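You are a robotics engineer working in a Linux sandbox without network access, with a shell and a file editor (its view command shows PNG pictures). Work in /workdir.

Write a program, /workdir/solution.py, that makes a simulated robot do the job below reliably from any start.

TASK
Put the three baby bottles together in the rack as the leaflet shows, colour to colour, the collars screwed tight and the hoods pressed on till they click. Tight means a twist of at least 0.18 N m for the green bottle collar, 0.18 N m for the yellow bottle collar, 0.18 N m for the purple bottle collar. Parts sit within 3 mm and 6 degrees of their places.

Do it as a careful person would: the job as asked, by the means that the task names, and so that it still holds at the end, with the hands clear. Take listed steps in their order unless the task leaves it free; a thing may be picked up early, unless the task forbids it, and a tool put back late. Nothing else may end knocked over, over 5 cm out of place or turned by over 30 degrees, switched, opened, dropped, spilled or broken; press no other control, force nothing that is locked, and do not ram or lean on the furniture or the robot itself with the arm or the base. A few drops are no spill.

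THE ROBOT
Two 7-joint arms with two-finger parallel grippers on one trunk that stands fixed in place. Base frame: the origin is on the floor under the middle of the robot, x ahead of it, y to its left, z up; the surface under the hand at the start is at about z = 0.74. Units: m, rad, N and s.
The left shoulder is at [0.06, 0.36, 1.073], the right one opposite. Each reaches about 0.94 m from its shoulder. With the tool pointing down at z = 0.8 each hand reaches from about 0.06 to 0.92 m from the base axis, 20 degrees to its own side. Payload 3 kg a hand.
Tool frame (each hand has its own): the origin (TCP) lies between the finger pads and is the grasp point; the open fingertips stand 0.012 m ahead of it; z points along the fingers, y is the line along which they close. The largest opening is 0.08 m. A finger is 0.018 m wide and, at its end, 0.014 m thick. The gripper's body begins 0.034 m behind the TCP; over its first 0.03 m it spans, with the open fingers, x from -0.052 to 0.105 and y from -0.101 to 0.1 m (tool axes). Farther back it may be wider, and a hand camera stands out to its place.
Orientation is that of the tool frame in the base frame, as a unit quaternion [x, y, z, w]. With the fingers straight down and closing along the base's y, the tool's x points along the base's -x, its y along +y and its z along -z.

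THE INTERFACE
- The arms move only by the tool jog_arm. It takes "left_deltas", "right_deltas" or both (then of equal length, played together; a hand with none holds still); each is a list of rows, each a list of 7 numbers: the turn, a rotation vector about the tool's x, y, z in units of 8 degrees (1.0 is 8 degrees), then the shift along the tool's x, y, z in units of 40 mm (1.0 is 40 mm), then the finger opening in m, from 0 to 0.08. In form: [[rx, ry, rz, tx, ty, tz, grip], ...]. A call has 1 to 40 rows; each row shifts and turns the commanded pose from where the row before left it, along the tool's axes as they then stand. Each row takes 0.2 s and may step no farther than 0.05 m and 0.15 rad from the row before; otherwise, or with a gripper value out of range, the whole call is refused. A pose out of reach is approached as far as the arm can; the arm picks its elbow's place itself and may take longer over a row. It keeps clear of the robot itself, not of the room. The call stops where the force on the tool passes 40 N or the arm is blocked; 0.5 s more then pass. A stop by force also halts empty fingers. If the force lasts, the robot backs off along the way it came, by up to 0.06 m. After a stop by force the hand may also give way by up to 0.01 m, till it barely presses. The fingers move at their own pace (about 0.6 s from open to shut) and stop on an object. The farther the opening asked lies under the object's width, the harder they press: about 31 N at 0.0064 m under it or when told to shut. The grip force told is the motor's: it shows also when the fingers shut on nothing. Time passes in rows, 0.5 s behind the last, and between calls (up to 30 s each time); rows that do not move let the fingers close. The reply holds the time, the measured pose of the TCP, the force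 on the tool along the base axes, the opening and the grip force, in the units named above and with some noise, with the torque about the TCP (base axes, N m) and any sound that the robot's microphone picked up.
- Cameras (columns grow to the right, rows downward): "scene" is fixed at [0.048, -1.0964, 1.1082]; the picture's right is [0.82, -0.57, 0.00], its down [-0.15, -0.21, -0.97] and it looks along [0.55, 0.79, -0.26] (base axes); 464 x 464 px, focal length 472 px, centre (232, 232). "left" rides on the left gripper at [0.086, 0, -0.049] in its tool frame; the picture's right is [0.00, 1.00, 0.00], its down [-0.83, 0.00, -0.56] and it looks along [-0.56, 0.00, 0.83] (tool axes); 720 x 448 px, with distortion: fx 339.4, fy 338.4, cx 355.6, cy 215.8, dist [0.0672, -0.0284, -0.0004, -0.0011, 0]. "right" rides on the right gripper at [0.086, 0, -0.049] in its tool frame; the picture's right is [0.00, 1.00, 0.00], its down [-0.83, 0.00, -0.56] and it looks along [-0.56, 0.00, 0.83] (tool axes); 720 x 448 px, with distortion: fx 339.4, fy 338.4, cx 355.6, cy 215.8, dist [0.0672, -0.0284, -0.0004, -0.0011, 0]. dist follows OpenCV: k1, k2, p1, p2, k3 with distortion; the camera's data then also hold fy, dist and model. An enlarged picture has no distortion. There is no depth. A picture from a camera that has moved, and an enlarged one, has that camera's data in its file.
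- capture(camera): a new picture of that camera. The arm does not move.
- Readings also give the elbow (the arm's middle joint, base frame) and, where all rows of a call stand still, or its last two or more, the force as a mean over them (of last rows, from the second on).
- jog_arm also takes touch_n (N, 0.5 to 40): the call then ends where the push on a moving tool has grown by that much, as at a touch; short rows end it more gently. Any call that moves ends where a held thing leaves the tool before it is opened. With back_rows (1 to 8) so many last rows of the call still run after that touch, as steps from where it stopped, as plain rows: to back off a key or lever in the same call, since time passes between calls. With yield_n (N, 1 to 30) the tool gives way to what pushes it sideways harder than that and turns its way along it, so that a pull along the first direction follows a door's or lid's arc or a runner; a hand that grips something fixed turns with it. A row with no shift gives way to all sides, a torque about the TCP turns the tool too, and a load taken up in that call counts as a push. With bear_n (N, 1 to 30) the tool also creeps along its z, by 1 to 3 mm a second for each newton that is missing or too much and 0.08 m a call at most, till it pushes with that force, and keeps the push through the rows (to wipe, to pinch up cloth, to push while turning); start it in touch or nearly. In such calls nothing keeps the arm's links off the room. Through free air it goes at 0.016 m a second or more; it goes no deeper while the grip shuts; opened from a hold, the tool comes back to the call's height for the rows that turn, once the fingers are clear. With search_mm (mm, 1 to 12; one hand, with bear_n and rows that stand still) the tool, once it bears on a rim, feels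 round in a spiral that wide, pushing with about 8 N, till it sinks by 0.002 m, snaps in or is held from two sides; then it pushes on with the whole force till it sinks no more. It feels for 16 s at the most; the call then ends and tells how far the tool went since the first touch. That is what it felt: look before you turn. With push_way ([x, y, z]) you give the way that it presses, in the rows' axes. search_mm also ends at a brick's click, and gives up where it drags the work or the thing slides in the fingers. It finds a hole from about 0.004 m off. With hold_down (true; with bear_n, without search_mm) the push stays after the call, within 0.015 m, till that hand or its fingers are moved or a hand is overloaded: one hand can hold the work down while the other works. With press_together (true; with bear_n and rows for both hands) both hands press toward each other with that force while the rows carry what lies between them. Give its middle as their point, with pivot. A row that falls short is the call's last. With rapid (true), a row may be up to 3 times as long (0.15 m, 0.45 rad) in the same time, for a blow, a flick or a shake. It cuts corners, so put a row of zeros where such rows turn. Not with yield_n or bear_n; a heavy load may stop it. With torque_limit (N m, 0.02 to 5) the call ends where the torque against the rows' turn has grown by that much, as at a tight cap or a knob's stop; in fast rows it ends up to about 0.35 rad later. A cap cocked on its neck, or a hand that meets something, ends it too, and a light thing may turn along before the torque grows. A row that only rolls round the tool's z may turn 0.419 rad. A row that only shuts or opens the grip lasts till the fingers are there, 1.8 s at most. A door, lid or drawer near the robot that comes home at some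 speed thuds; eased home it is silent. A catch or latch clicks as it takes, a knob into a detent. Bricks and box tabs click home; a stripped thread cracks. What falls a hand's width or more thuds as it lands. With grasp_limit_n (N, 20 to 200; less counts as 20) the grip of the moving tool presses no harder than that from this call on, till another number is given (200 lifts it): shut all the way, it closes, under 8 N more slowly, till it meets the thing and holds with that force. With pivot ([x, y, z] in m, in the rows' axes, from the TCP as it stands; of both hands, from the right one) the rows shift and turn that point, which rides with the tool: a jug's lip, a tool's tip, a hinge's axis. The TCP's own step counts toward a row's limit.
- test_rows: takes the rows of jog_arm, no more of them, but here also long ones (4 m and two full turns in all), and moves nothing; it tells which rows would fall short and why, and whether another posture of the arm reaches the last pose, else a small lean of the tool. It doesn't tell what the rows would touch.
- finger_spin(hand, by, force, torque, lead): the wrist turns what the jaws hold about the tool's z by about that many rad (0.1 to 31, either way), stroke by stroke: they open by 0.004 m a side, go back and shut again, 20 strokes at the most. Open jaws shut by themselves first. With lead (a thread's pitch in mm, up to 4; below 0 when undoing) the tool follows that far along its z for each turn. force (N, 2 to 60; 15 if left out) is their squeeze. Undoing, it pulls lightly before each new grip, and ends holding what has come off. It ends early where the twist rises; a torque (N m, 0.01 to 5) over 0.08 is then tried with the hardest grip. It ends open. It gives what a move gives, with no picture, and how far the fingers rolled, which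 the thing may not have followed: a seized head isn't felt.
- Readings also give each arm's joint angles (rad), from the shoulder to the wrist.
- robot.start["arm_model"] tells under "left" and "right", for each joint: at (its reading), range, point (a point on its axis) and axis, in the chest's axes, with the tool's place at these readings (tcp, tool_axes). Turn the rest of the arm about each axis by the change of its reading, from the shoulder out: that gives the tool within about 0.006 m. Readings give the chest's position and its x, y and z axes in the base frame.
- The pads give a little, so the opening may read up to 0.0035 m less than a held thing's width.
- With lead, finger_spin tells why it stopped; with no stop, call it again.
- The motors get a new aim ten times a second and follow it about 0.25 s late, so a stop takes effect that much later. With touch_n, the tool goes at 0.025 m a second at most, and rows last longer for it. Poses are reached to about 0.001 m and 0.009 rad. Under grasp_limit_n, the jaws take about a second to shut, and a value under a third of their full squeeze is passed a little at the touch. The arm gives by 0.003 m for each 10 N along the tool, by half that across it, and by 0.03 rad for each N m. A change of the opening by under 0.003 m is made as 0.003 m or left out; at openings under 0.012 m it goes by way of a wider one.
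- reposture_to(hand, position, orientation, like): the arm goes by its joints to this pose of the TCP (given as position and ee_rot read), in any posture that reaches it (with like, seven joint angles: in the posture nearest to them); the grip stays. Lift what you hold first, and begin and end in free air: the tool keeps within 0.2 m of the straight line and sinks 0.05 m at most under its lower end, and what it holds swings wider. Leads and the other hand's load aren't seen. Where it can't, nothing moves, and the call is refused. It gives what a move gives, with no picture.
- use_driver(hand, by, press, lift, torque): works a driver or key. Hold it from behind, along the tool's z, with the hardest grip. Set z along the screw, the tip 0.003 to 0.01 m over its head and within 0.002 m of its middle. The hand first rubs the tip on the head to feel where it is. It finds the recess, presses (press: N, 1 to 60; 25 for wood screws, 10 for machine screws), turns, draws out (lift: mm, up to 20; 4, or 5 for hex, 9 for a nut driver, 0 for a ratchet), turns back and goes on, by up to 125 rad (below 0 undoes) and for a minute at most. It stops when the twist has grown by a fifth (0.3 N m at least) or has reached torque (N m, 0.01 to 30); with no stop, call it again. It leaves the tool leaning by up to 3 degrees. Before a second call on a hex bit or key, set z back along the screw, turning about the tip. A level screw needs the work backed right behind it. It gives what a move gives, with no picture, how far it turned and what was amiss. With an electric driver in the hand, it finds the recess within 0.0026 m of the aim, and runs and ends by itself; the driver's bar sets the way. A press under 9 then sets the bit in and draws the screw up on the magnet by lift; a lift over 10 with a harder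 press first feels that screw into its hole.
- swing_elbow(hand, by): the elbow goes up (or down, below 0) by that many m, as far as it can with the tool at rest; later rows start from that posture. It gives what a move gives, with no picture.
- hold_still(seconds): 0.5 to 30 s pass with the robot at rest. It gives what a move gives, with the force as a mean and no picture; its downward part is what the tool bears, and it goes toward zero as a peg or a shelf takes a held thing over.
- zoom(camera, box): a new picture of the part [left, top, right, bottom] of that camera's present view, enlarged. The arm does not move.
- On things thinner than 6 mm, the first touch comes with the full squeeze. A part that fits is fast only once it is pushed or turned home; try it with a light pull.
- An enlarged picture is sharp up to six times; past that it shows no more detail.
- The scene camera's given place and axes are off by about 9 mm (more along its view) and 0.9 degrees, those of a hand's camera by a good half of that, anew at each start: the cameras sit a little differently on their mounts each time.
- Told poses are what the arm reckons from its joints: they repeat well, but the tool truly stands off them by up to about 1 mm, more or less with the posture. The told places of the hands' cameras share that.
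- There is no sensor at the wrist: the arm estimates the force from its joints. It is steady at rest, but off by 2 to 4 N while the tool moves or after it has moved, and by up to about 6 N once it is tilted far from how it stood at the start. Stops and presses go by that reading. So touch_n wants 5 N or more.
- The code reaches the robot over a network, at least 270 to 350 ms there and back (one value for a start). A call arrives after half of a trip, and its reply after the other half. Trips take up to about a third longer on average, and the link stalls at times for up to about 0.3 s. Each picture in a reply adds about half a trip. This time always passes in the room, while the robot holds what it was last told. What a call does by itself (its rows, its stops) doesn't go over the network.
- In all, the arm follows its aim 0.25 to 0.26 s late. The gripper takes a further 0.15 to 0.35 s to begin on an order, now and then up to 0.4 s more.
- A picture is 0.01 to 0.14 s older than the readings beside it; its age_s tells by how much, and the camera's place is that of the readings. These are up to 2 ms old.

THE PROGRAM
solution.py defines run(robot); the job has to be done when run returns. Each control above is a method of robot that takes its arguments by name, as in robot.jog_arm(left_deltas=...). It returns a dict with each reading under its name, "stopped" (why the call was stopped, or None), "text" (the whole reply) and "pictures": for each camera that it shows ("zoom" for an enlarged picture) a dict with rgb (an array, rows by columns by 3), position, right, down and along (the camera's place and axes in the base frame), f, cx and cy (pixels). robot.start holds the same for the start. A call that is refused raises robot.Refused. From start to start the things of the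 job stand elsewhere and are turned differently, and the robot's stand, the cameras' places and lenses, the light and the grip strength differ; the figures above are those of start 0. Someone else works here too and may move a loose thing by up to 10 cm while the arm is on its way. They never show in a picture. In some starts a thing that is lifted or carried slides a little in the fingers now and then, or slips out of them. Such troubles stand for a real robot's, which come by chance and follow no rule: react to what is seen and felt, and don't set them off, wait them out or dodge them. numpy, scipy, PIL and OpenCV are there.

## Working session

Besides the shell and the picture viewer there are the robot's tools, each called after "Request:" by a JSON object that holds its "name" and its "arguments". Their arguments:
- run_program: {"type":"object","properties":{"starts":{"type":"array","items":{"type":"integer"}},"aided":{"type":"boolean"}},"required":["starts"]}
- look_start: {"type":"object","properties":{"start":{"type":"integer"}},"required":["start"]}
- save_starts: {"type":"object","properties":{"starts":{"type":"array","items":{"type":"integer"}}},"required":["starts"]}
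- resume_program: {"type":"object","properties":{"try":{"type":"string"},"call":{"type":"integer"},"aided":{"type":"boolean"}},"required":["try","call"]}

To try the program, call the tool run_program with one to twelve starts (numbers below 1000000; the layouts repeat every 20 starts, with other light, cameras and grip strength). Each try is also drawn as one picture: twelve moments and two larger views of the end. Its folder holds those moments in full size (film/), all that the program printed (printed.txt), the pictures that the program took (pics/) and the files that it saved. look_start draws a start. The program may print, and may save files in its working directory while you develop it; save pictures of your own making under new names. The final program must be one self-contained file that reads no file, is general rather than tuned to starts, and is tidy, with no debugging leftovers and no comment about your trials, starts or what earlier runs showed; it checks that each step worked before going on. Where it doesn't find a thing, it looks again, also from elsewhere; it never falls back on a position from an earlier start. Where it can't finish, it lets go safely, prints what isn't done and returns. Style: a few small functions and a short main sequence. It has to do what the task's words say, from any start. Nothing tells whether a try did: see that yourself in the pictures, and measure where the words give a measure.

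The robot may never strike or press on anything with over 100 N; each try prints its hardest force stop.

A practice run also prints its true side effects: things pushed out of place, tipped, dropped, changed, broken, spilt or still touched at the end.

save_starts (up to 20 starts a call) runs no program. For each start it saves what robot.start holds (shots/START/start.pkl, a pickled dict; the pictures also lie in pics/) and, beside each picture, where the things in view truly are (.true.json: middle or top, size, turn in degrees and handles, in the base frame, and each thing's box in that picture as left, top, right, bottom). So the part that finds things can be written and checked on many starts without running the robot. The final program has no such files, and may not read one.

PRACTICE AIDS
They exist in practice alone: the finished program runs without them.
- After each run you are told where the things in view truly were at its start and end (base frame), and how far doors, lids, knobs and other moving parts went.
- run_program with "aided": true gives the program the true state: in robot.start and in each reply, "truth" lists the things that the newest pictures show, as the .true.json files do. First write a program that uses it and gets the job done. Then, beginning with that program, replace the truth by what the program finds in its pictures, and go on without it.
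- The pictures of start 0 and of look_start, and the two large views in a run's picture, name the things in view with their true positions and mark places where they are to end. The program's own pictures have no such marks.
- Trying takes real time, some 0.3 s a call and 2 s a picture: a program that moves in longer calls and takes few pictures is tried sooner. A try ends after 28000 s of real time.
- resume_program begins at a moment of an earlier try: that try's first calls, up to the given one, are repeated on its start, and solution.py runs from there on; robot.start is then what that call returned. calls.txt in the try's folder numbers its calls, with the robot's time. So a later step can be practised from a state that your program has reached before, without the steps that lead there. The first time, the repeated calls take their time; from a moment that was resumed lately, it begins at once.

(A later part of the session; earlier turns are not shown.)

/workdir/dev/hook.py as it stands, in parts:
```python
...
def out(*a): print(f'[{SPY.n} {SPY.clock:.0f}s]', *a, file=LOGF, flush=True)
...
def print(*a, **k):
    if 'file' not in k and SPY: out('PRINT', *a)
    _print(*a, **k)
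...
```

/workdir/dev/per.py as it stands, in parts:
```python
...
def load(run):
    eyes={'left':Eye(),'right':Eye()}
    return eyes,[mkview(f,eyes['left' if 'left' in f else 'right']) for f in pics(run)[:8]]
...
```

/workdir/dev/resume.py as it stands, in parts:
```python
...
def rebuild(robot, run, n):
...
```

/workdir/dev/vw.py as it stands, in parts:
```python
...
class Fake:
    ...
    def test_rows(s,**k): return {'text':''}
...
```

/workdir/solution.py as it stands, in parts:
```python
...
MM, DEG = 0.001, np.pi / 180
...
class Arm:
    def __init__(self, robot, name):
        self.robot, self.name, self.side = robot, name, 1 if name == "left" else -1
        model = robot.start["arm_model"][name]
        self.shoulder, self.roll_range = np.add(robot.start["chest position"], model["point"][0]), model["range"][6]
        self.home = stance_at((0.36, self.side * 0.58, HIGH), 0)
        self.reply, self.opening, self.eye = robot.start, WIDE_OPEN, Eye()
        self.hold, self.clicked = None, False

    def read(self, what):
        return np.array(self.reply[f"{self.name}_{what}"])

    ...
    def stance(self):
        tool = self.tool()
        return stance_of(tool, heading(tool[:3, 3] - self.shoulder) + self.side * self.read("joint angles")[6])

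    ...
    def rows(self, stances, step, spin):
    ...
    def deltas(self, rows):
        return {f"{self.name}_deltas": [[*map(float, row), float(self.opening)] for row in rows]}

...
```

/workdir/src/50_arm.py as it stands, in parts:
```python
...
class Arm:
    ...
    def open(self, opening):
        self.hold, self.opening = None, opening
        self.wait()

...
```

```bash
cd /workdir; ls runs | tail -20; cat runs/036*/printed.txt | head -80
```

```text
030_start68
030_start70
030_start74
030_start75
030_start79
030_start84
030_start97
031_start97
032_start97
033_start97
034_start74
035_start100
035_start101
035_start103
035_start105
035_start106
035_start107
035_start109
035_start112
036_start101
```

```bash
cd /workdir; cat runs/036_start101/log.txt | cut -c1-330; echo; grep -n "stroke" runs/035_start106/log.txt | head -20 | cut -c1-200;  grep -n "stroke" runs/035_start101/log.txt | head -12 | cut -c1-200
```

```text
[0 0s] [590.6 -75.5 748. ] ['green bottle', 'green ring', 'blue straw', 'beige teat', 'green collar']
[12 826s] rest Mz [-16 -15 -15 -15 -15 -14] mean [  1.2   0.2   0.6   6.7  10.5 -15. ] p [590.4 -75.2 882. ] yaw 212 rel -3 bottle -110 tilt 0 collar [590. -75. 864.]
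[27 841s] free Mz [ -5  -7 -31 -17 -20  -8 -17 -29 -29 -25 -22 -27 -24 -23] mean [  1.1   1.2   1.2 -10.7  16.7 -20.3] p [590.2 -75.1 881.9] yaw 142 rel -3 bottle -110 tilt 0 collar [590. -75. 864.]
[36 850s] free Mz [-19 -27 -12 -13 -24  -8 -12 -14] mean [  0.9   1.1   1.   -8.5  12.5 -16.1] p [590.6 -75.7 882.3] yaw -19 rel -3 bottle -110 tilt 0 collar [590. -75. 864.]
[43 856s] rest Mz [-16 -16 -18 -17 -17 -17] mean [  0.7   0.5   1.1  -6.7  12.8 -16.8] p [590.4 -75.2 882.1] yaw -18 rel -3 bottle -110 tilt 0 collar [590. -75. 864.]
[52 865s] back Mz [-20 -15 -24 -14 -26 -32 -23 -11] mean [  1.1   0.8   1.  -11.1  13.  -20.6] p [590.2 -75.  881.7] yaw 22 rel -3 bottle -110 tilt 0 collar [590. -75. 864.]
[61 877s] gripped Mz [-16 -17 -18 -17] mean [  1.9   1.8   1.1 -18.   19.2 -17. ] p [590.6 -75.4 881.3] yaw 225 rel -3 bottle -110 tilt 0 collar [590. -75. 864.]
[66 881s] 5N Mz [-24 -25 -23] mean [  1.4   0.5   4.4 -17.   14.7 -24. ] p [590.3 -75.3 881. ] yaw 171 rel -55 bottle -112 tilt 0 collar [590. -75. 864.]
[71 886s] 5N Mz [-18 -31 -13] mean [  1.2   0.8   6.7 -16.   21.3 -20.7] p [590.1 -75.1 880.3] yaw 117 rel -109 bottle -112 tilt 0 collar [590. -75. 863.]
[75 889s] 5N Mz [-22 -22 -21] mean [  1.1   0.7   4.6  -5.3  10.3 -21.7] p [589.8 -75.5 879.7] yaw 63 rel -156 bottle -119 tilt 0 collar [590. -75. 863.]
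[79 893s] 5N Mz [-16 -18 -21] mean [  0.9   0.9   4.2  -8.3  21.  -18.3] p [589.8 -75.3 879.3] yaw 9 rel 179 bottle -149 tilt 0 collar [590. -75. 862.]
[83 897s] 5N Mz [  3 -14 -24] mean [  1.    1.7   4.8  -5.   15.  -11.7] p [590.  -75.  879.3] yaw -45 rel 168 bottle 169 tilt 0 collar [590. -75. 862.]
[104 923s] 5N Mz [ -5  -9 -28 -20 -27 -20 -14  -6 -14 -18 -13] mean [  1.9   0.7   4.  -23.8  11.  -15.8] p [591.1 -75.8 878.8] yaw 170 rel 166 bottle 115 tilt 1 collar [590. -76. 863.]
[118 937s] 9N Mz [-22 -26 -25 -28 -29 -26  -8 -25  -3 -20  -4] mean [  1.4  -0.3   9.2 -20.1  34.  -19.6] p [590.4 -75.9 877.8] yaw 115 rel 123 bottle 103 tilt 1 collar [590. -74. 862.]
[131 950s] 13N Mz [-22  -7   5 -11  -4 -28 -10 -12 -11  -7 -13] mean [  0.1   0.4   9.2  -3.9  28.5 -10.9] p [590.  -74.8 877.5] yaw 61 rel 115 bottle 56 tilt 0 collar [591. -73. 861.]
[145 964s] 18N Mz [ -3 -14  -1  14   3 -15   4   5  -6   3 -24] mean [-1.5  0.7 15.6 -9.8 19.5 -3.1] p [590.8 -74.1 876.3] yaw 6 rel 81 bottle 35 tilt 1 collar [592. -74. 861.]
[160 979s] 24N Mz [ 30  59  42   7  21   5  17  -3 -10 -10   8] mean [ -1.8   1.   23.9 -14.7  21.8  15.1] p [592.1 -73.9 874.7] yaw -49 rel 78 bottle -18 tilt 0 collar [593. -75. 860.]
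[179 1002s] 22N still Mz [-15 -13 -14 -13 -14] mean [  0.4  -0.2  20.2   3.    8.  -13.8] p [591.5 -75.  876. ] yaw 225 rel 79 bottle -18 tilt 0 collar [592. -75. 861.]
[190 1013s] side 0 Mz [ -9 -11  -3   7   8  -4  -6   0  -1] mean [  1.    1.5  18.6 -14.2  17.4  -2.1] p [591.8 -75.  875. ] yaw 180 rel 78 bottle -62 tilt 0 collar [592. -75. 861.]
[203 1026s] side 1 Mz [-15  -9   2 -14 -18  -1   3  -9   4] mean [  1.5   0.1  22.6 -23.6  17.3  -6.3] p [592.1 -75.5 874.9] yaw 136 rel 79 bottle -107 tilt 0 collar [592. -76. 861.]
[214 1037s] side 2 Mz [24 16 19  5 27 31 -6 13 22] mean [  3.6   2.8  21.5 -22.6  28.8  16.8] p [592.2 -75.6 875. ] yaw 92 rel 78 bottle -151 tilt 0 collar [592. -76. 861.]
[225 1048s] side 3 Mz [35 26 15 31 21  8  4 24 14] mean [  3.8   3.9  21.6 -11.6  26.1  19.8] p [592.8 -76.  875. ] yaw 46 rel 78 bottle 164 tilt 1 collar [592. -77. 861.]
[237 1060s] side 4 Mz [ 21  18 -10  45  39  16  13   7  14] mean [ 3.7  5.5 22.1 -8.  16.4 18.1] p [592.7 -77.2 875. ] yaw 1 rel 79 bottle 119 tilt 0 collar [592. -77. 861.]
[249 1072s] side 5 Mz [23  0 -6 29 19 16 16 -4 33] mean [ 2.8  5.1 21.7 -4.1 22.7 14. ] p [592.4 -77.9 875. ] yaw -43 rel 79 bottle 74 tilt 1 collar [592. -77. 861.]
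[270 1096s] free Mz [-13 -31 -23  -7 -10 -15 -16 -23 -27 -27 -28 -18 -20  -9] mean [  1.5   1.1   1.1  -7.4  19.8 -19.1] p [591.1 -81.4 879.6] yaw -15 rel 78 bottle 73 tilt 0 collar [592. -76. 862.]
[270 1096s] end real 1177 cpu 3

136:[473 854s] stroke green turned 289 [] left 4.6 [592.2 -23.9 882.4] [-2.9 -3.2 11. ] w 42.0
137:[484 874s] stroke green turned 288 [] left 2.2 [592.2 -24.1 878.4] [-2.4 -3.7 13.2] w 41.0
138:[494 893s] stroke green turned 287 [] left 0.0 [591.6 -24.1 876.3] [-3.4 -2.3 11. ] w 42.0
140:[512 919s] stroke green turned 73 [19. 16. 25. 26. 48. 52. 37.] left 0.0 [593.3 -25.4 874.4] [-5.8 -9.6 19.9] w 41.0
152:[558 1008s] stroke yellow turned 300 [] left 4.5 [ 591.4 -147.8  880.7] [-5.7 -0.5  6. ] w 41.3
153:[568 1028s] stroke yellow turned 300 [] left 2.0 [ 591.1 -149.2  878.8] [-3.7 -0.8 10.6] w 41.0
154:[578 1048s] stroke yellow turned 299 [] left 0.0 [ 590.8 -149.3  875.8] [-2.2 -0.8  6.8] w 41.3
155:[597 1073s] stroke yellow turned 84 [65. 42. 47. 63. 39. 46. 36.] left 0.0 [ 590.6 -147.9  874.1] [-9.2 -3.7 27. ] w 41.0
169:[642 1158s] stroke purple turned 295 [] left 4.5 [ 591.3 -273.4  880.6] [-4.6 -1.5  0.9] w 41.3
170:[651 1176s] stroke purple turned 305 [] left 2.0 [ 591.1 -274.3  878.1] [-4.9 -2.7  8.9] w 41.3
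171:[661 1196s] stroke purple turned 304 [] left 0.0 [ 590.9 -273.6  875.1] [-3.9 -3.8 10. ] w 41.0
172:[680 1222s] stroke purple turned 84 [32. 40. 35. 47. 26. 50. 38.] left 0.0 [ 590.7 -273.8  874. ] [-4.2 -4.3 17.7] w 41.3
125:[429 792s] stroke green turned 278 [] left 4.7 [589.1 -73.4 882.5] [1.  2.8 0.8] w 42.1
126:[438 810s] stroke green turned 294 [] left 2.2 [590.1 -75.1 878.4] [1.  1.2 7.3] w 41.0
127:[448 830s] stroke green turned 293 [] left 0.0 [590.4 -75.8 877.2] [0.6 0.9 9.7] w 41.4
128:[467 855s] stroke green turned 85 [  2.   7.   6.   7.  -7. -10.  -4.] left 0.0 [591.4 -74.  874.5] [ 0.2  2.2 20.1] w 41.4
129:[478 875s] stroke green turned 293 [] left 0.0 [590.9 -75.9 875.2] [ 0.7  1.2 12.8] w 42.1
130:[497 900s] stroke green turned 84 [ 12.  23. -12.  -5. -13. -24. -18.] left 0.0 [590.8 -74.6 874.4] [ 0.1  0.4 21.7] w 41.0
131:[508 921s] stroke green turned 292 [] left 0.0 [591.4 -74.7 874.7] [ 1.2  3.2 16.1] w 42.1
133:[527 947s] stroke green turned 82 [-1.  4. 12. 43. 28.  1. 24.] left 0.0 [591.9 -75.3 874.4] [-4.8 -3.9 22.4] w 41.0
134:[538 967s] stroke green turned 291 [] left 0.0 [591.1 -74.5 874.2] [ 1.1  1.7 20.9] w 41.8
135:[558 994s] stroke green turned 84 [ -6.  -2.  -1.  -3. -12.  -9.  21.] left 0.0 [591.8 -75.  874.3] [ 0.9 -1.5 25.7] w 41.0
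136:[568 1013s] stroke green turned 292 [] left 0.0 [590.8 -74.4 874.4] [-0.7  0.5 20.3] w 41.0
169:[658 1200s] stroke yellow turned 304 [] left 4.5 [ 589.6 -200.5  880.8] [1.9 1.2 1.8] w 41.0
```

```bash
cd /workdir; grep -n "purple hood" runs/035_start103/log.txt | head -8 | cut -c1-260; awk '/picked purple hood/{c++} c>=1&&c<=2' runs/035_start103/log.txt | head -30 | cut -c1-420; grep -n "SHORT" runs/035_start103/log.txt | cut -c1-600
```

```text
187:[697 1268s] follow purple hood [ 328.4 -469.4  764. ] sup 0.78 seen 0.99 pic 697 
188:[700 1272s] picked purple hood  right [ 328.9 -469.1  808.7] [-89.8   0.2  -0.2] slant 0 open 66 cost 0.5 w 66.2
189:[704 1278s] PRINT Trouble: the jaws didn't get hold of the purple hood
190:[714 1299s] follow purple hood [ 327.4 -469.7  764. ] sup 0.90 seen 0.99 pic 714 
191:[717 1303s] picked purple hood  right [ 327.8 -469.2  810.1] [-0.  -0.1  0. ] slant 0 open 66 cost 1.1 w 66.4
192:[721 1309s] PRINT Trouble: the jaws didn't get hold of the purple hood
193:[731 1328s] follow purple hood [ 327.8 -469.1  764. ] sup 0.79 seen 0.99 pic 731 
194:[734 1332s] picked purple hood  right [ 327.  -469.4  810.5] [-67.6   0.2  -0.3] slant 0 open 66 cost 2.6 w 65.0
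[700 1272s] picked purple hood  right [ 328.9 -469.1  808.7] [-89.8   0.2  -0.2] slant 0 open 66 cost 0.5 w 66.2
[704 1278s] PRINT Trouble: the jaws didn't get hold of the purple hood
[714 1299s] follow purple hood [ 327.4 -469.7  764. ] sup 0.90 seen 0.99 pic 714 
[717 1303s] picked purple hood  right [ 327.8 -469.2  810.1] [-0.  -0.1  0. ] slant 0 open 66 cost 1.1 w 66.4
[721 1309s] PRINT Trouble: the jaws didn't get hold of the purple hood
[731 1328s] follow purple hood [ 327.8 -469.1  764. ] sup 0.79 seen 0.99 pic 731 
62:[225 430s]   SHORT right goal [ 415.  -412.9  821.8] [-99.4  30.3   0. ] at [ 436.6 -179.2  819.5] [-36.1  15.5  -0.1] [2.005, -1.717, -1.684, 2.616, -1.977, 1.78, 2.079] clock: 430.1 | left_position: [0.3602, 0.5803, 1.1199] | left_ee_rot: [0.001, 1.0, -0.003, 0.001] | left_ft_force: [1.0, 1.3, -1.9] | left_moment: [-0.12, 0.29, -0.02] | left_gripper_width: 0.0598 | left_gripper_force: 0.1 | left_joint angles: [0.361, -0.873, -0.785, 2.464, -0.576, 1.408, -0.106] | left_elbow: [-0.
```

```bash
cd /workdir; sed -n 692,704p runs/035_start103/calls.txt | cut -c1-400; sed -n 178,188p runs/035_start103/log.txt | cut -c1-300; ls runs/035_start103 runs/035_start103/film
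```

```text
692 1258.4 s test_rows
693 1262.1 s jog_arm
694 1263.0 s test_rows
695 1263.3 s test_rows
696 1268.0 s jog_arm
697 1268.4 s capture
698 1269.9 s jog_arm
699 1271.0 s jog_arm
700 1272.1 s jog_arm
701 1273.3 s jog_arm
702 1274.8 s jog_arm
703 1275.9 s jog_arm
704 1277.6 s jog_arm
[685 1252s]   test right hand would fall short: row 3 (row 3: joint 4 at its end (1 is at the shoulder); short by 0.045 m and 0.0 rad; another posture of the arm reaches the last pose)
[686 1252s]   test right hand would fall short: row 3 (row 3: joint 4 at its end (1 is at the shoulder); short by 0.043 m and 0.0 rad; another posture of the arm reaches the last pose)
[687 1252s]   test right hand would fall short: row 3 (row 3: joint 4 at its end (1 is at the shoulder); short by 0.045 m and 0.0 rad; another posture of the arm reaches the last pose)
[688 1252s]   test right hand would fall short: row 5 (row 5: joint 4 at its end (1 is at the shoulder); short by 0.043 m and 0.0 rad; another posture of the arm reaches the last pose)
[689 1252s]   test right hand would fall short: row 4 (row 4: joint 4 at its end (1 is at the shoulder); short by 0.045 m and 0.0 rad; another posture of the arm reaches the last pose)
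[690 1252s]   test right hand would fall short: row 5 (row 5: joint 4 at its end (1 is at the shoulder); short by 0.038 m and 0.0 rad; another posture of the arm reaches the last pose)
[691 1252s]   test right hand would fall short: row 4 (row 4: joint 4 at its end (1 is at the shoulder); short by 0.045 m and 0.0 rad; another posture of the arm reaches the last pose)
[692 1252s]   test right hand would fall short: row 5 (row 5: joint 4 at its end (1 is at the shoulder); short by 0.045 m and 0.0 rad; another posture of the arm reaches the last pose)
[694 1262s]   test right hand would fall short: row 3 (row 3: joint 4 at its end (1 is at the shoulder); short by 0.045 m and 0.0 rad; another posture of the arm reaches the last pose)
[697 1268s] follow purple hood [ 328.4 -469.4  764. ] sup 0.78 seen 0.99 pic 697 
[700 1272s] picked purple hood  right [ 328.9 -469.1  808.7] [-89.8   0.2  -0.2] slant 0 open 66 cost 0.5 w 66.2
runs/035_start103:
calls.txt
film
film.png
log.txt
pics
printed.txt
solution.py
views.pkl

runs/035_start103/film:
00_0s.png
01_57s.png
02_106s.png
03_173s.png
04_270s.png
05_375s.png
06_585s.png
07_780s.png
08_966s.png
09_1189s.png
10_1388s.png
11_1668s.png
```

```bash
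cd /workdir; sed -n 150,179p runs/035_start103/log.txt | cut -c1-260; python - <<'E'
import pickle,numpy as np
d=pickle.load(open('shots/3/start.pkl','rb'))
print(d['arm_model']['right'])
E
```

```text
[582 1099s] stroke purple turned 305 [] left 1.9 [ 590.2 -324.9  879.4] [-0.2 -0.2  9. ] w 41.0
[593 1119s] stroke purple turned 304 [] left 0.0 [ 590.  -324.8  875.8] [-2.3  2.1 13.4] w 41.0
[612 1147s] stroke purple turned 84 [66. 53. 45. 55. 49. 67. 36.] left 0.0 [ 590.7 -324.8  874.2] [-5.4 -2.5 22.3] w 41.0
[619 1155s] aim beige teat off [0.8 0.9 0. ] sup 0.97 seen 0.99 pic 619 err [ 0.  -0.3  0. ] tilt 0.0/0 | load 
[619 1155s] handles purple ring [ 589.7 -323.4  827. ] sup 0.60 seen 1.00 pic 619 err [-0.3 -0.4  0. ] tilt 0.0/0 yaw -0.4/0.0
[630 1176s] aim beige teat off [-0.4 -0.6  0. ] sup 0.94 seen 0.99 pic 630 err [-0.4  0.1  0. ] tilt 0.0/0 | load 
[630 1176s] handles purple ring [ 589.5 -323.8  827. ] sup 0.58 seen 1.00 pic 630 err [-0.5  0.2  0. ] tilt 0.0/0 yaw 89.3/-90.0
[633 1180s] follow green hood [ 719.6 -551.9  764. ] sup 0.90 seen 0.99 pic 633 err [-1.4  0.1  0. ] tilt 0.0/0
[637 1188s] picked green hood  right [ 719.9 -552.5  764.7] [-30.1   0.1   0.3] slant 0 open 66 cost 0.4 w 43.7
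[641 1194s] aim beige teat off [0.3 0.1 0. ] sup 0.99 seen 0.64 pic 641 err [-1.7  0.2  0. ] tilt 0.0/0 | load err [-0.8 -0.5 -0.2] tilt 0.1/0
[644 1200s] entry [ 0.4 -0.3 -3.9] F [-2.5  1.  -0.4]
[645 1202s]   STOP stopped in row 8 (right hand): touch [] {'touch_n': 6} [0.5899, -0.0744, 0.8901] [-2.1, 0.9, 1.5] 0.0466
[646 1205s]   note None ['heard: snap'] {'bear_n': 22, 'grasp_limit_n': 22} [0.5906, -0.0741, 0.8878] [-3.0, -1.8, 22.8] 0.0466
[653 1213s] inspect green hood off [-0.2  0.4 -0. ] sup 0.41 seen 0.99 pic 653 err [-0.8 -0.4 -0. ] tilt 0.0/0
[657 1220s] follow yellow hood [ 692.7 -469.   764. ] sup 0.83 seen 0.99 pic 657 err [-1.3 -0.   0. ] tilt 0.0/0
[661 1228s] picked yellow hood  right [ 692.5 -469.5  764.8] [14.9 -0.2  0.1] slant 0 open 66 cost 0.4 w 45.2
[665 1234s] aim beige teat off [-0.7 -0.1  0. ] sup 0.95 seen 0.65 pic 665 err [-1.9  0.2  0. ] tilt 0.0/0 | load err [-1.6 -0.8  0.3] tilt 0.1/0
[668 1239s] entry [-0.4  0.2 -4.1] F [-1.4  0.1  0. ]
[669 1242s]   STOP stopped in row 9 (right hand): touch [] {'touch_n': 6} [0.5893, -0.1985, 0.8902] [-2.5, 1.3, 2.7] 0.0482
[670 1244s]   note None ['heard: snap'] {'bear_n': 22, 'grasp_limit_n': 22} [0.59, -0.1978, 0.8876] [-4.7, -1.3, 22.5] 0.0482
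[677 1252s] inspect yellow hood off [-0.5 -0.2 -0. ] sup 0.36 seen 0.99 pic 677 err [-1.4  0.  -0. ] tilt 0.0/0
[678 1252s]   test right hand would fall short: row 3 (row 3: joint 4 at its end (1 is at the shoulder); short by 0.045 m and 0.0 rad; another posture of the arm reaches the last pose)
[679 1252s]   test right hand would fall short: row 4 (row 4: joint 4 at its end (1 is at the shoulder); short by 0.043 m and 0.0 rad; another posture of the arm reaches the last pose)
[680 1252s]   test right hand would fall short: row 3 (row 3: joint 4 at its end (1 is at the shoulder); short by 0.045 m and 0.0 rad; another posture of the arm reaches the last pose)
[681 1252s]   test right hand would fall short: row 3 (row 3: joint 4 at its end (1 is at the shoulder); short by 0.045 m and 0.0 rad; another posture of the arm reaches the last pose)
[682 1252s]   test right hand would fall short: row 3 (row 3: joint 4 at its end (1 is at the shoulder); short by 0.045 m and 0.0 rad; another posture of the arm reaches the last pose)
[683 1252s]   test right hand would fall short: row 3 (row 3: joint 4 at its end (1 is at the shoulder); short by 0.045 m and 0.0 rad; another posture of the arm reaches the last pose)
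[684 1252s]   test right hand would fall short: row 3 (row 3: joint 4 at its end (1 is at the shoulder); short by 0.045 m and 0.0 rad; another posture of the arm reaches the last pose)
[685 1252s]   test right hand would fall short: row 3 (row 3: joint 4 at its end (1 is at the shoulder); short by 0.045 m and 0.0 rad; another posture of the arm reaches the last pose)
[686 1252s]   test right hand would fall short: row 3 (row 3: joint 4 at its end (1 is at the shoulder); short by 0.043 m and 0.0 rad; another posture of the arm reaches the last pose)
{'at': [0.27995, 0.01536, 0.07261, 2.03767, -0.00122, 1.08909, 0.35517], 'range': [[-2.86234, 2.86234], [-1.72788, 1.72788], [-2.86234, 2.86234], [0.10472, 3.03687], [-2.86234, 2.86234], [-0.57596, 3.12414], [-3.64774, 2.07694]], 'point': [[0.06, -0.36, 0.0], [0.06, -0.36, 0.0], [0.0647, -0.3587, 0.316], [0.1421, -0.3302, 0.3147], [0.4972, -0.1994, 0.2097], [0.4972, -0.1994, 0.2097], [0.5798, -0.169, 0.1027]], 'axis': [[0.0, 0.0, 1.0], [-0.2764, 0.961, 0.0], [0.0148, 0.0043, 0.9999], [-0.3453, 0.9385, 0.0011], [0.8313, 0.3064, -0.4637], [-0.3459, 0.9383, 0.0], [-0.0004, -0.0002, -1.0]], 'slides': [False, False, False, False, False, False, False], 'tcp': [0.5797, -0.169, 0.0027], 'tool_axes': [[-1.0, 0.002, 0.0004], [0.002, 1.0, -0.0002], [-0.0004, -0.0002, -1.0]]}
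```

View /workdir/runs/035_start103/film/10_1388s.png

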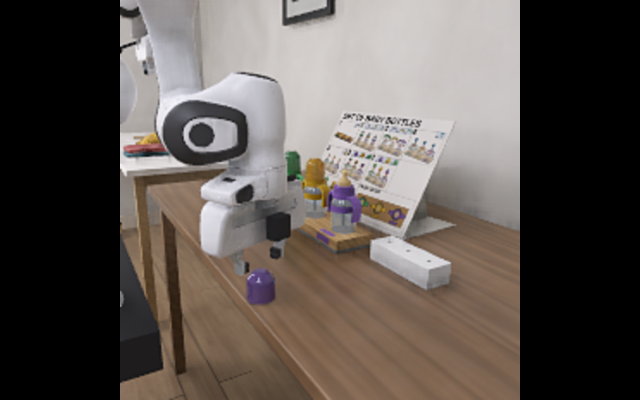

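```bash
cd /workdir; cat > /tmp/x.py <<'E'
def _run(robot):
    b = rebuild(robot, '035_start103', 700); arm = b.fitter; arm.opening = 0.066
    np.set_printoptions(precision=3)
    out(robot.start['chest position'], arm.shoulder)
    def show(tag): out(tag, arm.read('position'), np.degrees(arm.stance()[3:]), arm.read('joint angles'), arm.read('elbow'), arm.reply['stopped'], arm.reply['text'][-200:].replace('\n', '|'))
    def test(tag, *st): out(tag, robot.test_rows(**arm.deltas(arm.rows(st, 0.02, 0.1)))['text'][:400])
    show('now'); goal = arm.stance(); goal[2] = .765
    test('down', goal)
    for dx in (0.01, 0.02, 0.04, 0.06):
        test(f'dx {dx}', arm.stance() + [dx, 0, 0, 0, 0, 0], goal + [dx, 0, 0, 0, 0, 0])
    for t in (-30, -15, 15, 30):
        test(f'tilt {t}', goal + [0, 0, 0, 0, t * DEG, 0])
    for by in (0.05, -0.1):
        arm.reply = robot.swing_elbow(hand='right', by=by); show(f'swing {by}'); test('down', goal)
E
cat src/*.py dev/hook.py dev/resume.py /tmp/x.py > solution.py
```

```text
(no output)
```

Request:
{"name": "resume_program", "arguments": {"try": "035_start103", "call": 700, "aided": true}}

```text
start 103: the program ran to its end; ended at 1279 s after 13 calls; force stops 0; side effects: none; picture: runs/037_start103/film.png
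truly, at the start (base frame, m): green banded baby bottle middle [0.596, 0.122, 0.799], turned 49.0 degrees; green handle ring middle [0.471, 0.035, 0.765], turned 4.0 degrees; vent straw middle [0.486, -0.455, 0.752], turned 81.0 degrees; bottle teat middle [0.444, -0.358, 0.759], turned -74.0 degrees; yellow banded baby bottle middle [0.592, 0.265, 0.799], turned 21.0 degrees; yellow handle ring middle [0.415, 0.207, 0.765], turned 0.0 degrees; vent straw middle [0.408, -0.465, 0.752], turned -178.0 degrees; bottle teat middle [0.355, -0.013, 0.759], turned 129.0 degrees; purple banded baby bottle middle [0.489, 0.301, 0.799], turned -42.0 degrees; purple handle ring middle [0.374, 0.136, 0.765], turned 1.0 degrees; vent straw middle [0.552, -0.649, 0.752], turned 50.0 degrees; bottle teat middle [0.38, -0.208, 0.759], turned 5.0 degrees; green bottle collar middle [0.487, -0.229, 0.75], turned -139.0 degrees; green bottle hood middle [0.721, -0.552, 0.764], turned -13.0 degrees; yellow bottle collar middle [0.484, -0.05, 0.75], turned -130.0 degrees; yellow bottle hood middle [0.694, -0.469, 0.764], turned 77.0 degrees
truly, at the end (base frame, m): green banded baby bottle middle [0.591, -0.074, 0.807], turned -120.0 degrees; green handle ring middle [0.591, -0.075, 0.827], turned -90.0 degrees; yellow banded baby bottle middle [0.59, -0.198, 0.807], turned -165.0 degrees; yellow handle ring middle [0.591, -0.198, 0.827], turned 92.0 degrees; vent straw middle [0.59, -0.324, 0.83], turned 119.0 degrees; bottle teat middle [0.59, -0.324, 0.887], turned -115.0 degrees; purple banded baby bottle middle [0.59, -0.324, 0.807], turned 71.0 degrees; purple handle ring middle [0.59, -0.324, 0.827], turned -90.0 degrees; green bottle collar middle [0.59, -0.074, 0.862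], turned -114.0 degrees; green bottle hood middle [0.59, -0.074, 0.888], turned 15.0 degrees; yellow bottle collar middle [0.59, -0.198, 0.862], turned 143.0 degrees; yellow bottle hood middle [0.59, -0.198, 0.888], turned 63.0 degrees; purple bottle collar middle [0.59, -0.324, 0.862], turned 167.0 degrees; purple bottle hood middle [0.328, -0.47, 0.764], turned 132.0 degrees; drying stand middle [0.615, -0.51, 0.76], turned -90.0 degrees; bottle rack middle [0.586, -0.199, 0.755], turned -90.0 degrees
```

```bash
cd /workdir; cat runs/037_start103/log.txt | cut -c1-600
```

```text
[0 0s] [-0.0001, -0.0001, 1.0729] [ 0.06  -0.36   1.073]
[0 0s] now [ 0.329 -0.469  0.809] [-89.838   0.162  -0.324] [ 1.096 -0.033 -1.585  3.033 -0.335  0.117  1.412] [ 0.128 -0.408  1.389] None ; short by 0.005 m and 0.0 rad)|right joints allow a turn about the tool's z of: [0.698, 0.0]|chest position: [-0.0001, -0.0001, 1.0729]|chest axes: [[1.0, 0.0, 0.0], [0.0, 1.0, 0.0], [0.0, 0.0, 1.0]]
[1 0s]   test right hand would fall short: row 1, 2, 3 (row 1: joint 4 at its end (1 is at the shoulder); short by 0.015 m and 0.0 rad; another posture of the arm reaches the last pose
[1 0s] down right hand would fall short: row 1, 2, 3 (row 1: joint 4 at its end (1 is at the shoulder); short by 0.015 m and 0.0 rad; another posture of the arm reaches the last pose)
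[2 0s] dx 0.01 every row is in reach
[3 0s] dx 0.02 every row is in reach
[4 0s] dx 0.04 every row is in reach
[5 0s] dx 0.06 every row is in reach
[6 0s] tilt -30 every row is in reach
[7 0s] tilt -15 every row is in reach
[8 0s]   test right hand would fall short: row 1, 2, 3 (row 1: joint 4 at its end (1 is at the shoulder); short by 0.015 m and 0.087 rad; another posture of the arm reaches the last po
[8 0s] tilt 15 right hand would fall short: row 1, 2, 3 (row 1: joint 4 at its end (1 is at the shoulder); short by 0.015 m and 0.087 rad; another posture of the arm reaches the last pose)
[9 0s]   test right hand would fall short: row 1, 2, 3, 4, 5, 6 (row 1: the arm would meet the robot's body; short by 0.007 m and 0.087 rad; another posture of the arm reaches the last
[9 0s] tilt 30 right hand would fall short: row 1, 2, 3, 4, 5, 6 (row 1: the arm would meet the robot's body; short by 0.007 m and 0.087 rad; another posture of the arm reaches the last pose)
[10 1277s] swing 0.05 [ 0.329 -0.469  0.809] [-89.838   0.162  -0.324] [ 1.096 -0.033 -1.585  3.033 -0.335  0.117  1.412] [ 0.128 -0.408  1.389] None bow: [0.128, -0.408, 1.3891]|right hand out of reach, approached as far as the arm can: row 1|chest position: [-0.0001, -0.0001, 1.0729]|chest axes: [[1.0, 0.0, 0.0], [0.0, 1.0, 0.0], [0.0, 0.0, 1.0]]
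[11 1277s]   test right hand would fall short: row 1, 2, 3 (row 1: joint 4 at its end (1 is at the shoulder); short by 0.015 m and 0.0 rad; another posture of the arm reaches the last pose
[11 1277s] down right hand would fall short: row 1, 2, 3 (row 1: joint 4 at its end (1 is at the shoulder); short by 0.015 m and 0.0 rad; another posture of the arm reaches the last pose)
[12 1278s] swing -0.1 [ 0.329 -0.469  0.809] [-89.838   0.162  -0.324] [ 1.096 -0.033 -1.585  3.033 -0.335  0.117  1.412] [ 0.128 -0.408  1.389] None bow: [0.128, -0.408, 1.3891]|right hand out of reach, approached as far as the arm can: row 1|chest position: [-0.0001, -0.0001, 1.0729]|chest axes: [[1.0, 0.0, 0.0], [0.0, 1.0, 0.0], [0.0, 0.0, 1.0]]
[13 1278s]   test right hand would fall short: row 1, 2, 3 (row 1: joint 4 at its end (1 is at the shoulder); short by 0.015 m and 0.0 rad; another posture of the arm reaches the last pose
[13 1278s] down right hand would fall short: row 1, 2, 3 (row 1: joint 4 at its end (1 is at the shoulder); short by 0.015 m and 0.0 rad; another posture of the arm reaches the last pose)
[13 1278s] end real 5 cpu 2
```

```bash
cd /workdir
grep -n "yellow hood" runs/035_start105/log.txt | head -3 | cut -c1-100; awk '/follow yellow hood/{c++} c>=1' runs/035_start105/log.txt | head -40 | cut -c1-260
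```

```text
181:[741 1326s] follow yellow hood [ 457.1 -524.4  764. ] sup 0.88 seen 0.99 pic 741 err [-0.9  0.6 
182:[745 1334s] picked yellow hood  right [ 457.4 -524.9  765.4] [-30.    0.2   0.1] slant 0 open 66
184:[748 1338s] PRINT Trouble: the yellow hood left the fingers
[741 1326s] follow yellow hood [ 457.1 -524.4  764. ] sup 0.88 seen 0.99 pic 741 err [-0.9  0.6  0. ] tilt 0.0/0
[745 1334s] picked yellow hood  right [ 457.4 -524.9  765.4] [-30.    0.2   0.1] slant 0 open 66 cost 0.3 w 45.4
[748 1338s]   STOP stopped in row 10 (right hand): the held thing left the tool ['heard: thud'] {} [0.5707, -0.2338, 0.9339] [1.6, 1.0, -1.5] 0.0396
[748 1338s] PRINT Trouble: the yellow hood left the fingers
[760 1364s] follow yellow hood [ 430.3 -220.4  778.9] sup 0.82 seen 0.99 pic 760 err [-1.7  1.6 14.9] tilt 6.8/180
[764 1372s] picked yellow hood ASKEW right [ 430.4 -220.6  780.6] [-55.2   6.5   1.3] slant 0 open 66 cost 0.5 w 44.9
[768 1379s]   STOP stopped in row 3 (right hand): touch [] {'touch_n': 6} [0.4809, -0.0397, 0.7814] [-2.6, 0.3, -2.8] 0.0447
[768 1379s] passed yellow hood ASKEW right [480.9 -39.7 781.4] [-0.2 -0.  -0. ] slant -0 open 66 cost 0.5 w 44.7
[773 1384s] follow yellow hood [484.  -40.8 764. ] sup 0.40 seen 0.99 pic 773 err [7.  0.2 0. ] tilt 0.0/180
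[785 1414s] follow yellow hood [478.7 -40.5 762.7] sup 0.87 seen 0.99 pic 785 err [ 1.7  0.5 -1.3] tilt 177.3/180
[785 1414s] PRINT Trouble: something is in the way of the yellow hood
[789 1425s] follow yellow hood [476.8 -40.  762.5] sup 0.83 seen 0.99 pic 789 err [-0.2  1.  -1.5] tilt 176.2/180
[789 1425s] PRINT Trouble: something is in the way of the yellow hood
[795 1438s] follow yellow hood [479.5 -41.5 761.7] sup 0.79 seen 0.99 pic 795 err [ 2.5 -0.5 -2.3] tilt 174.7/180
[795 1438s] PRINT Trouble: something is in the way of the yellow hood
[799 1447s] follow purple hood [ 424.2 -382.4  764. ] sup 0.97 seen 0.99 pic 799 
[803 1455s] picked purple hood  right [ 424.5 -382.   765. ] [-30.3   0.4   0.1] slant 0 open 66 cost 0.4 w 44.9
[807 1460s] aim beige teat off [-0.1 -0.   0. ] sup 0.89 seen 0.78 pic 807 err [-0.5  0.7 -0. ] tilt 0.0/0 | load 
[810 1465s] entry [ 0.   0.1 -2.7] F [-1.  -0.2 -0.8]
[811 1467s]   STOP stopped in row 7 (right hand): touch [] {'touch_n': 6} [0.6416, -0.173, 0.8903] [-1.0, 0.5, -0.6] 0.0476
[812 1470s]   note None ['heard: snap'] {'bear_n': 22, 'grasp_limit_n': 22} [0.644, -0.1731, 0.8829] [-4.3, -0.3, 20.4] 0.0469
[819 1479s] inspect purple hood off [0.3 0.1 0. ] sup 0.54 seen 0.99 pic 819 
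[823 1491s] follow yellow hood [476.8 -39.8 762.3] sup 0.77 seen 0.99 pic 823 err [-0.2  1.2 -1.7] tilt 175.1/180
[823 1491s] PRINT Trouble: something is in the way of the yellow hood
[827 1503s] follow yellow hood [479.2 -40.8 762.1] sup 0.84 seen 0.99 pic 827 err [ 2.2  0.2 -1.9] tilt 175.8/180
[827 1503s] PRINT Trouble: something is in the way of the yellow hood
[831 1513s] follow yellow hood [476.6 -40.3 762.9] sup 0.82 seen 0.99 pic 831 err [-0.4  0.7 -1.1] tilt 176.6/180
[831 1513s] PRINT Trouble: something is in the way of the yellow hood
[836 1524s] follow yellow hood [479.7 -42.  761.4] sup 0.75 seen 0.99 pic 836 err [ 2.7 -1.  -2.6] tilt 173.5/180
[836 1524s] PRINT Trouble: something is in the way of the yellow hood
[840 1536s] follow yellow hood [476.5 -40.1 762.3] sup 0.77 seen 0.99 pic 840 err [-0.5  0.9 -1.7] tilt 175.3/180
[840 1536s] PRINT Trouble: something is in the way of the yellow hood
[844 1549s] follow yellow hood [479.5 -41.5 761.7] sup 0.75 seen 0.99 pic 844 err [ 2.5 -0.5 -2.3] tilt 173.5/180
[844 1549s] PRINT Trouble: something is in the way of the yellow hood
[848 1561s] follow yellow hood [476.8 -39.  762.3] sup 0.71 seen 0.99 pic 848 err [-0.2  2.  -1.7] tilt 174.0/180
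[848 1561s] PRINT Trouble: something is in the way of the yellow hood
[852 1574s] follow yellow hood [479.4 -40.8 762.5] sup 0.87 seen 0.99 pic 852 err [ 2.4  0.2 -1.5] tilt 176.9/180
[852 1574s] PRINT Trouble: something is in the way of the yellow hood
[858 1588s] follow yellow hood [476.9 -39.8 763. ] sup 0.77 seen 0.99 pic 858 err [-0.1  1.2 -1. ] tilt 177.1/180
[858 1588s] PRINT Trouble: something is in the way of the yellow hood
```

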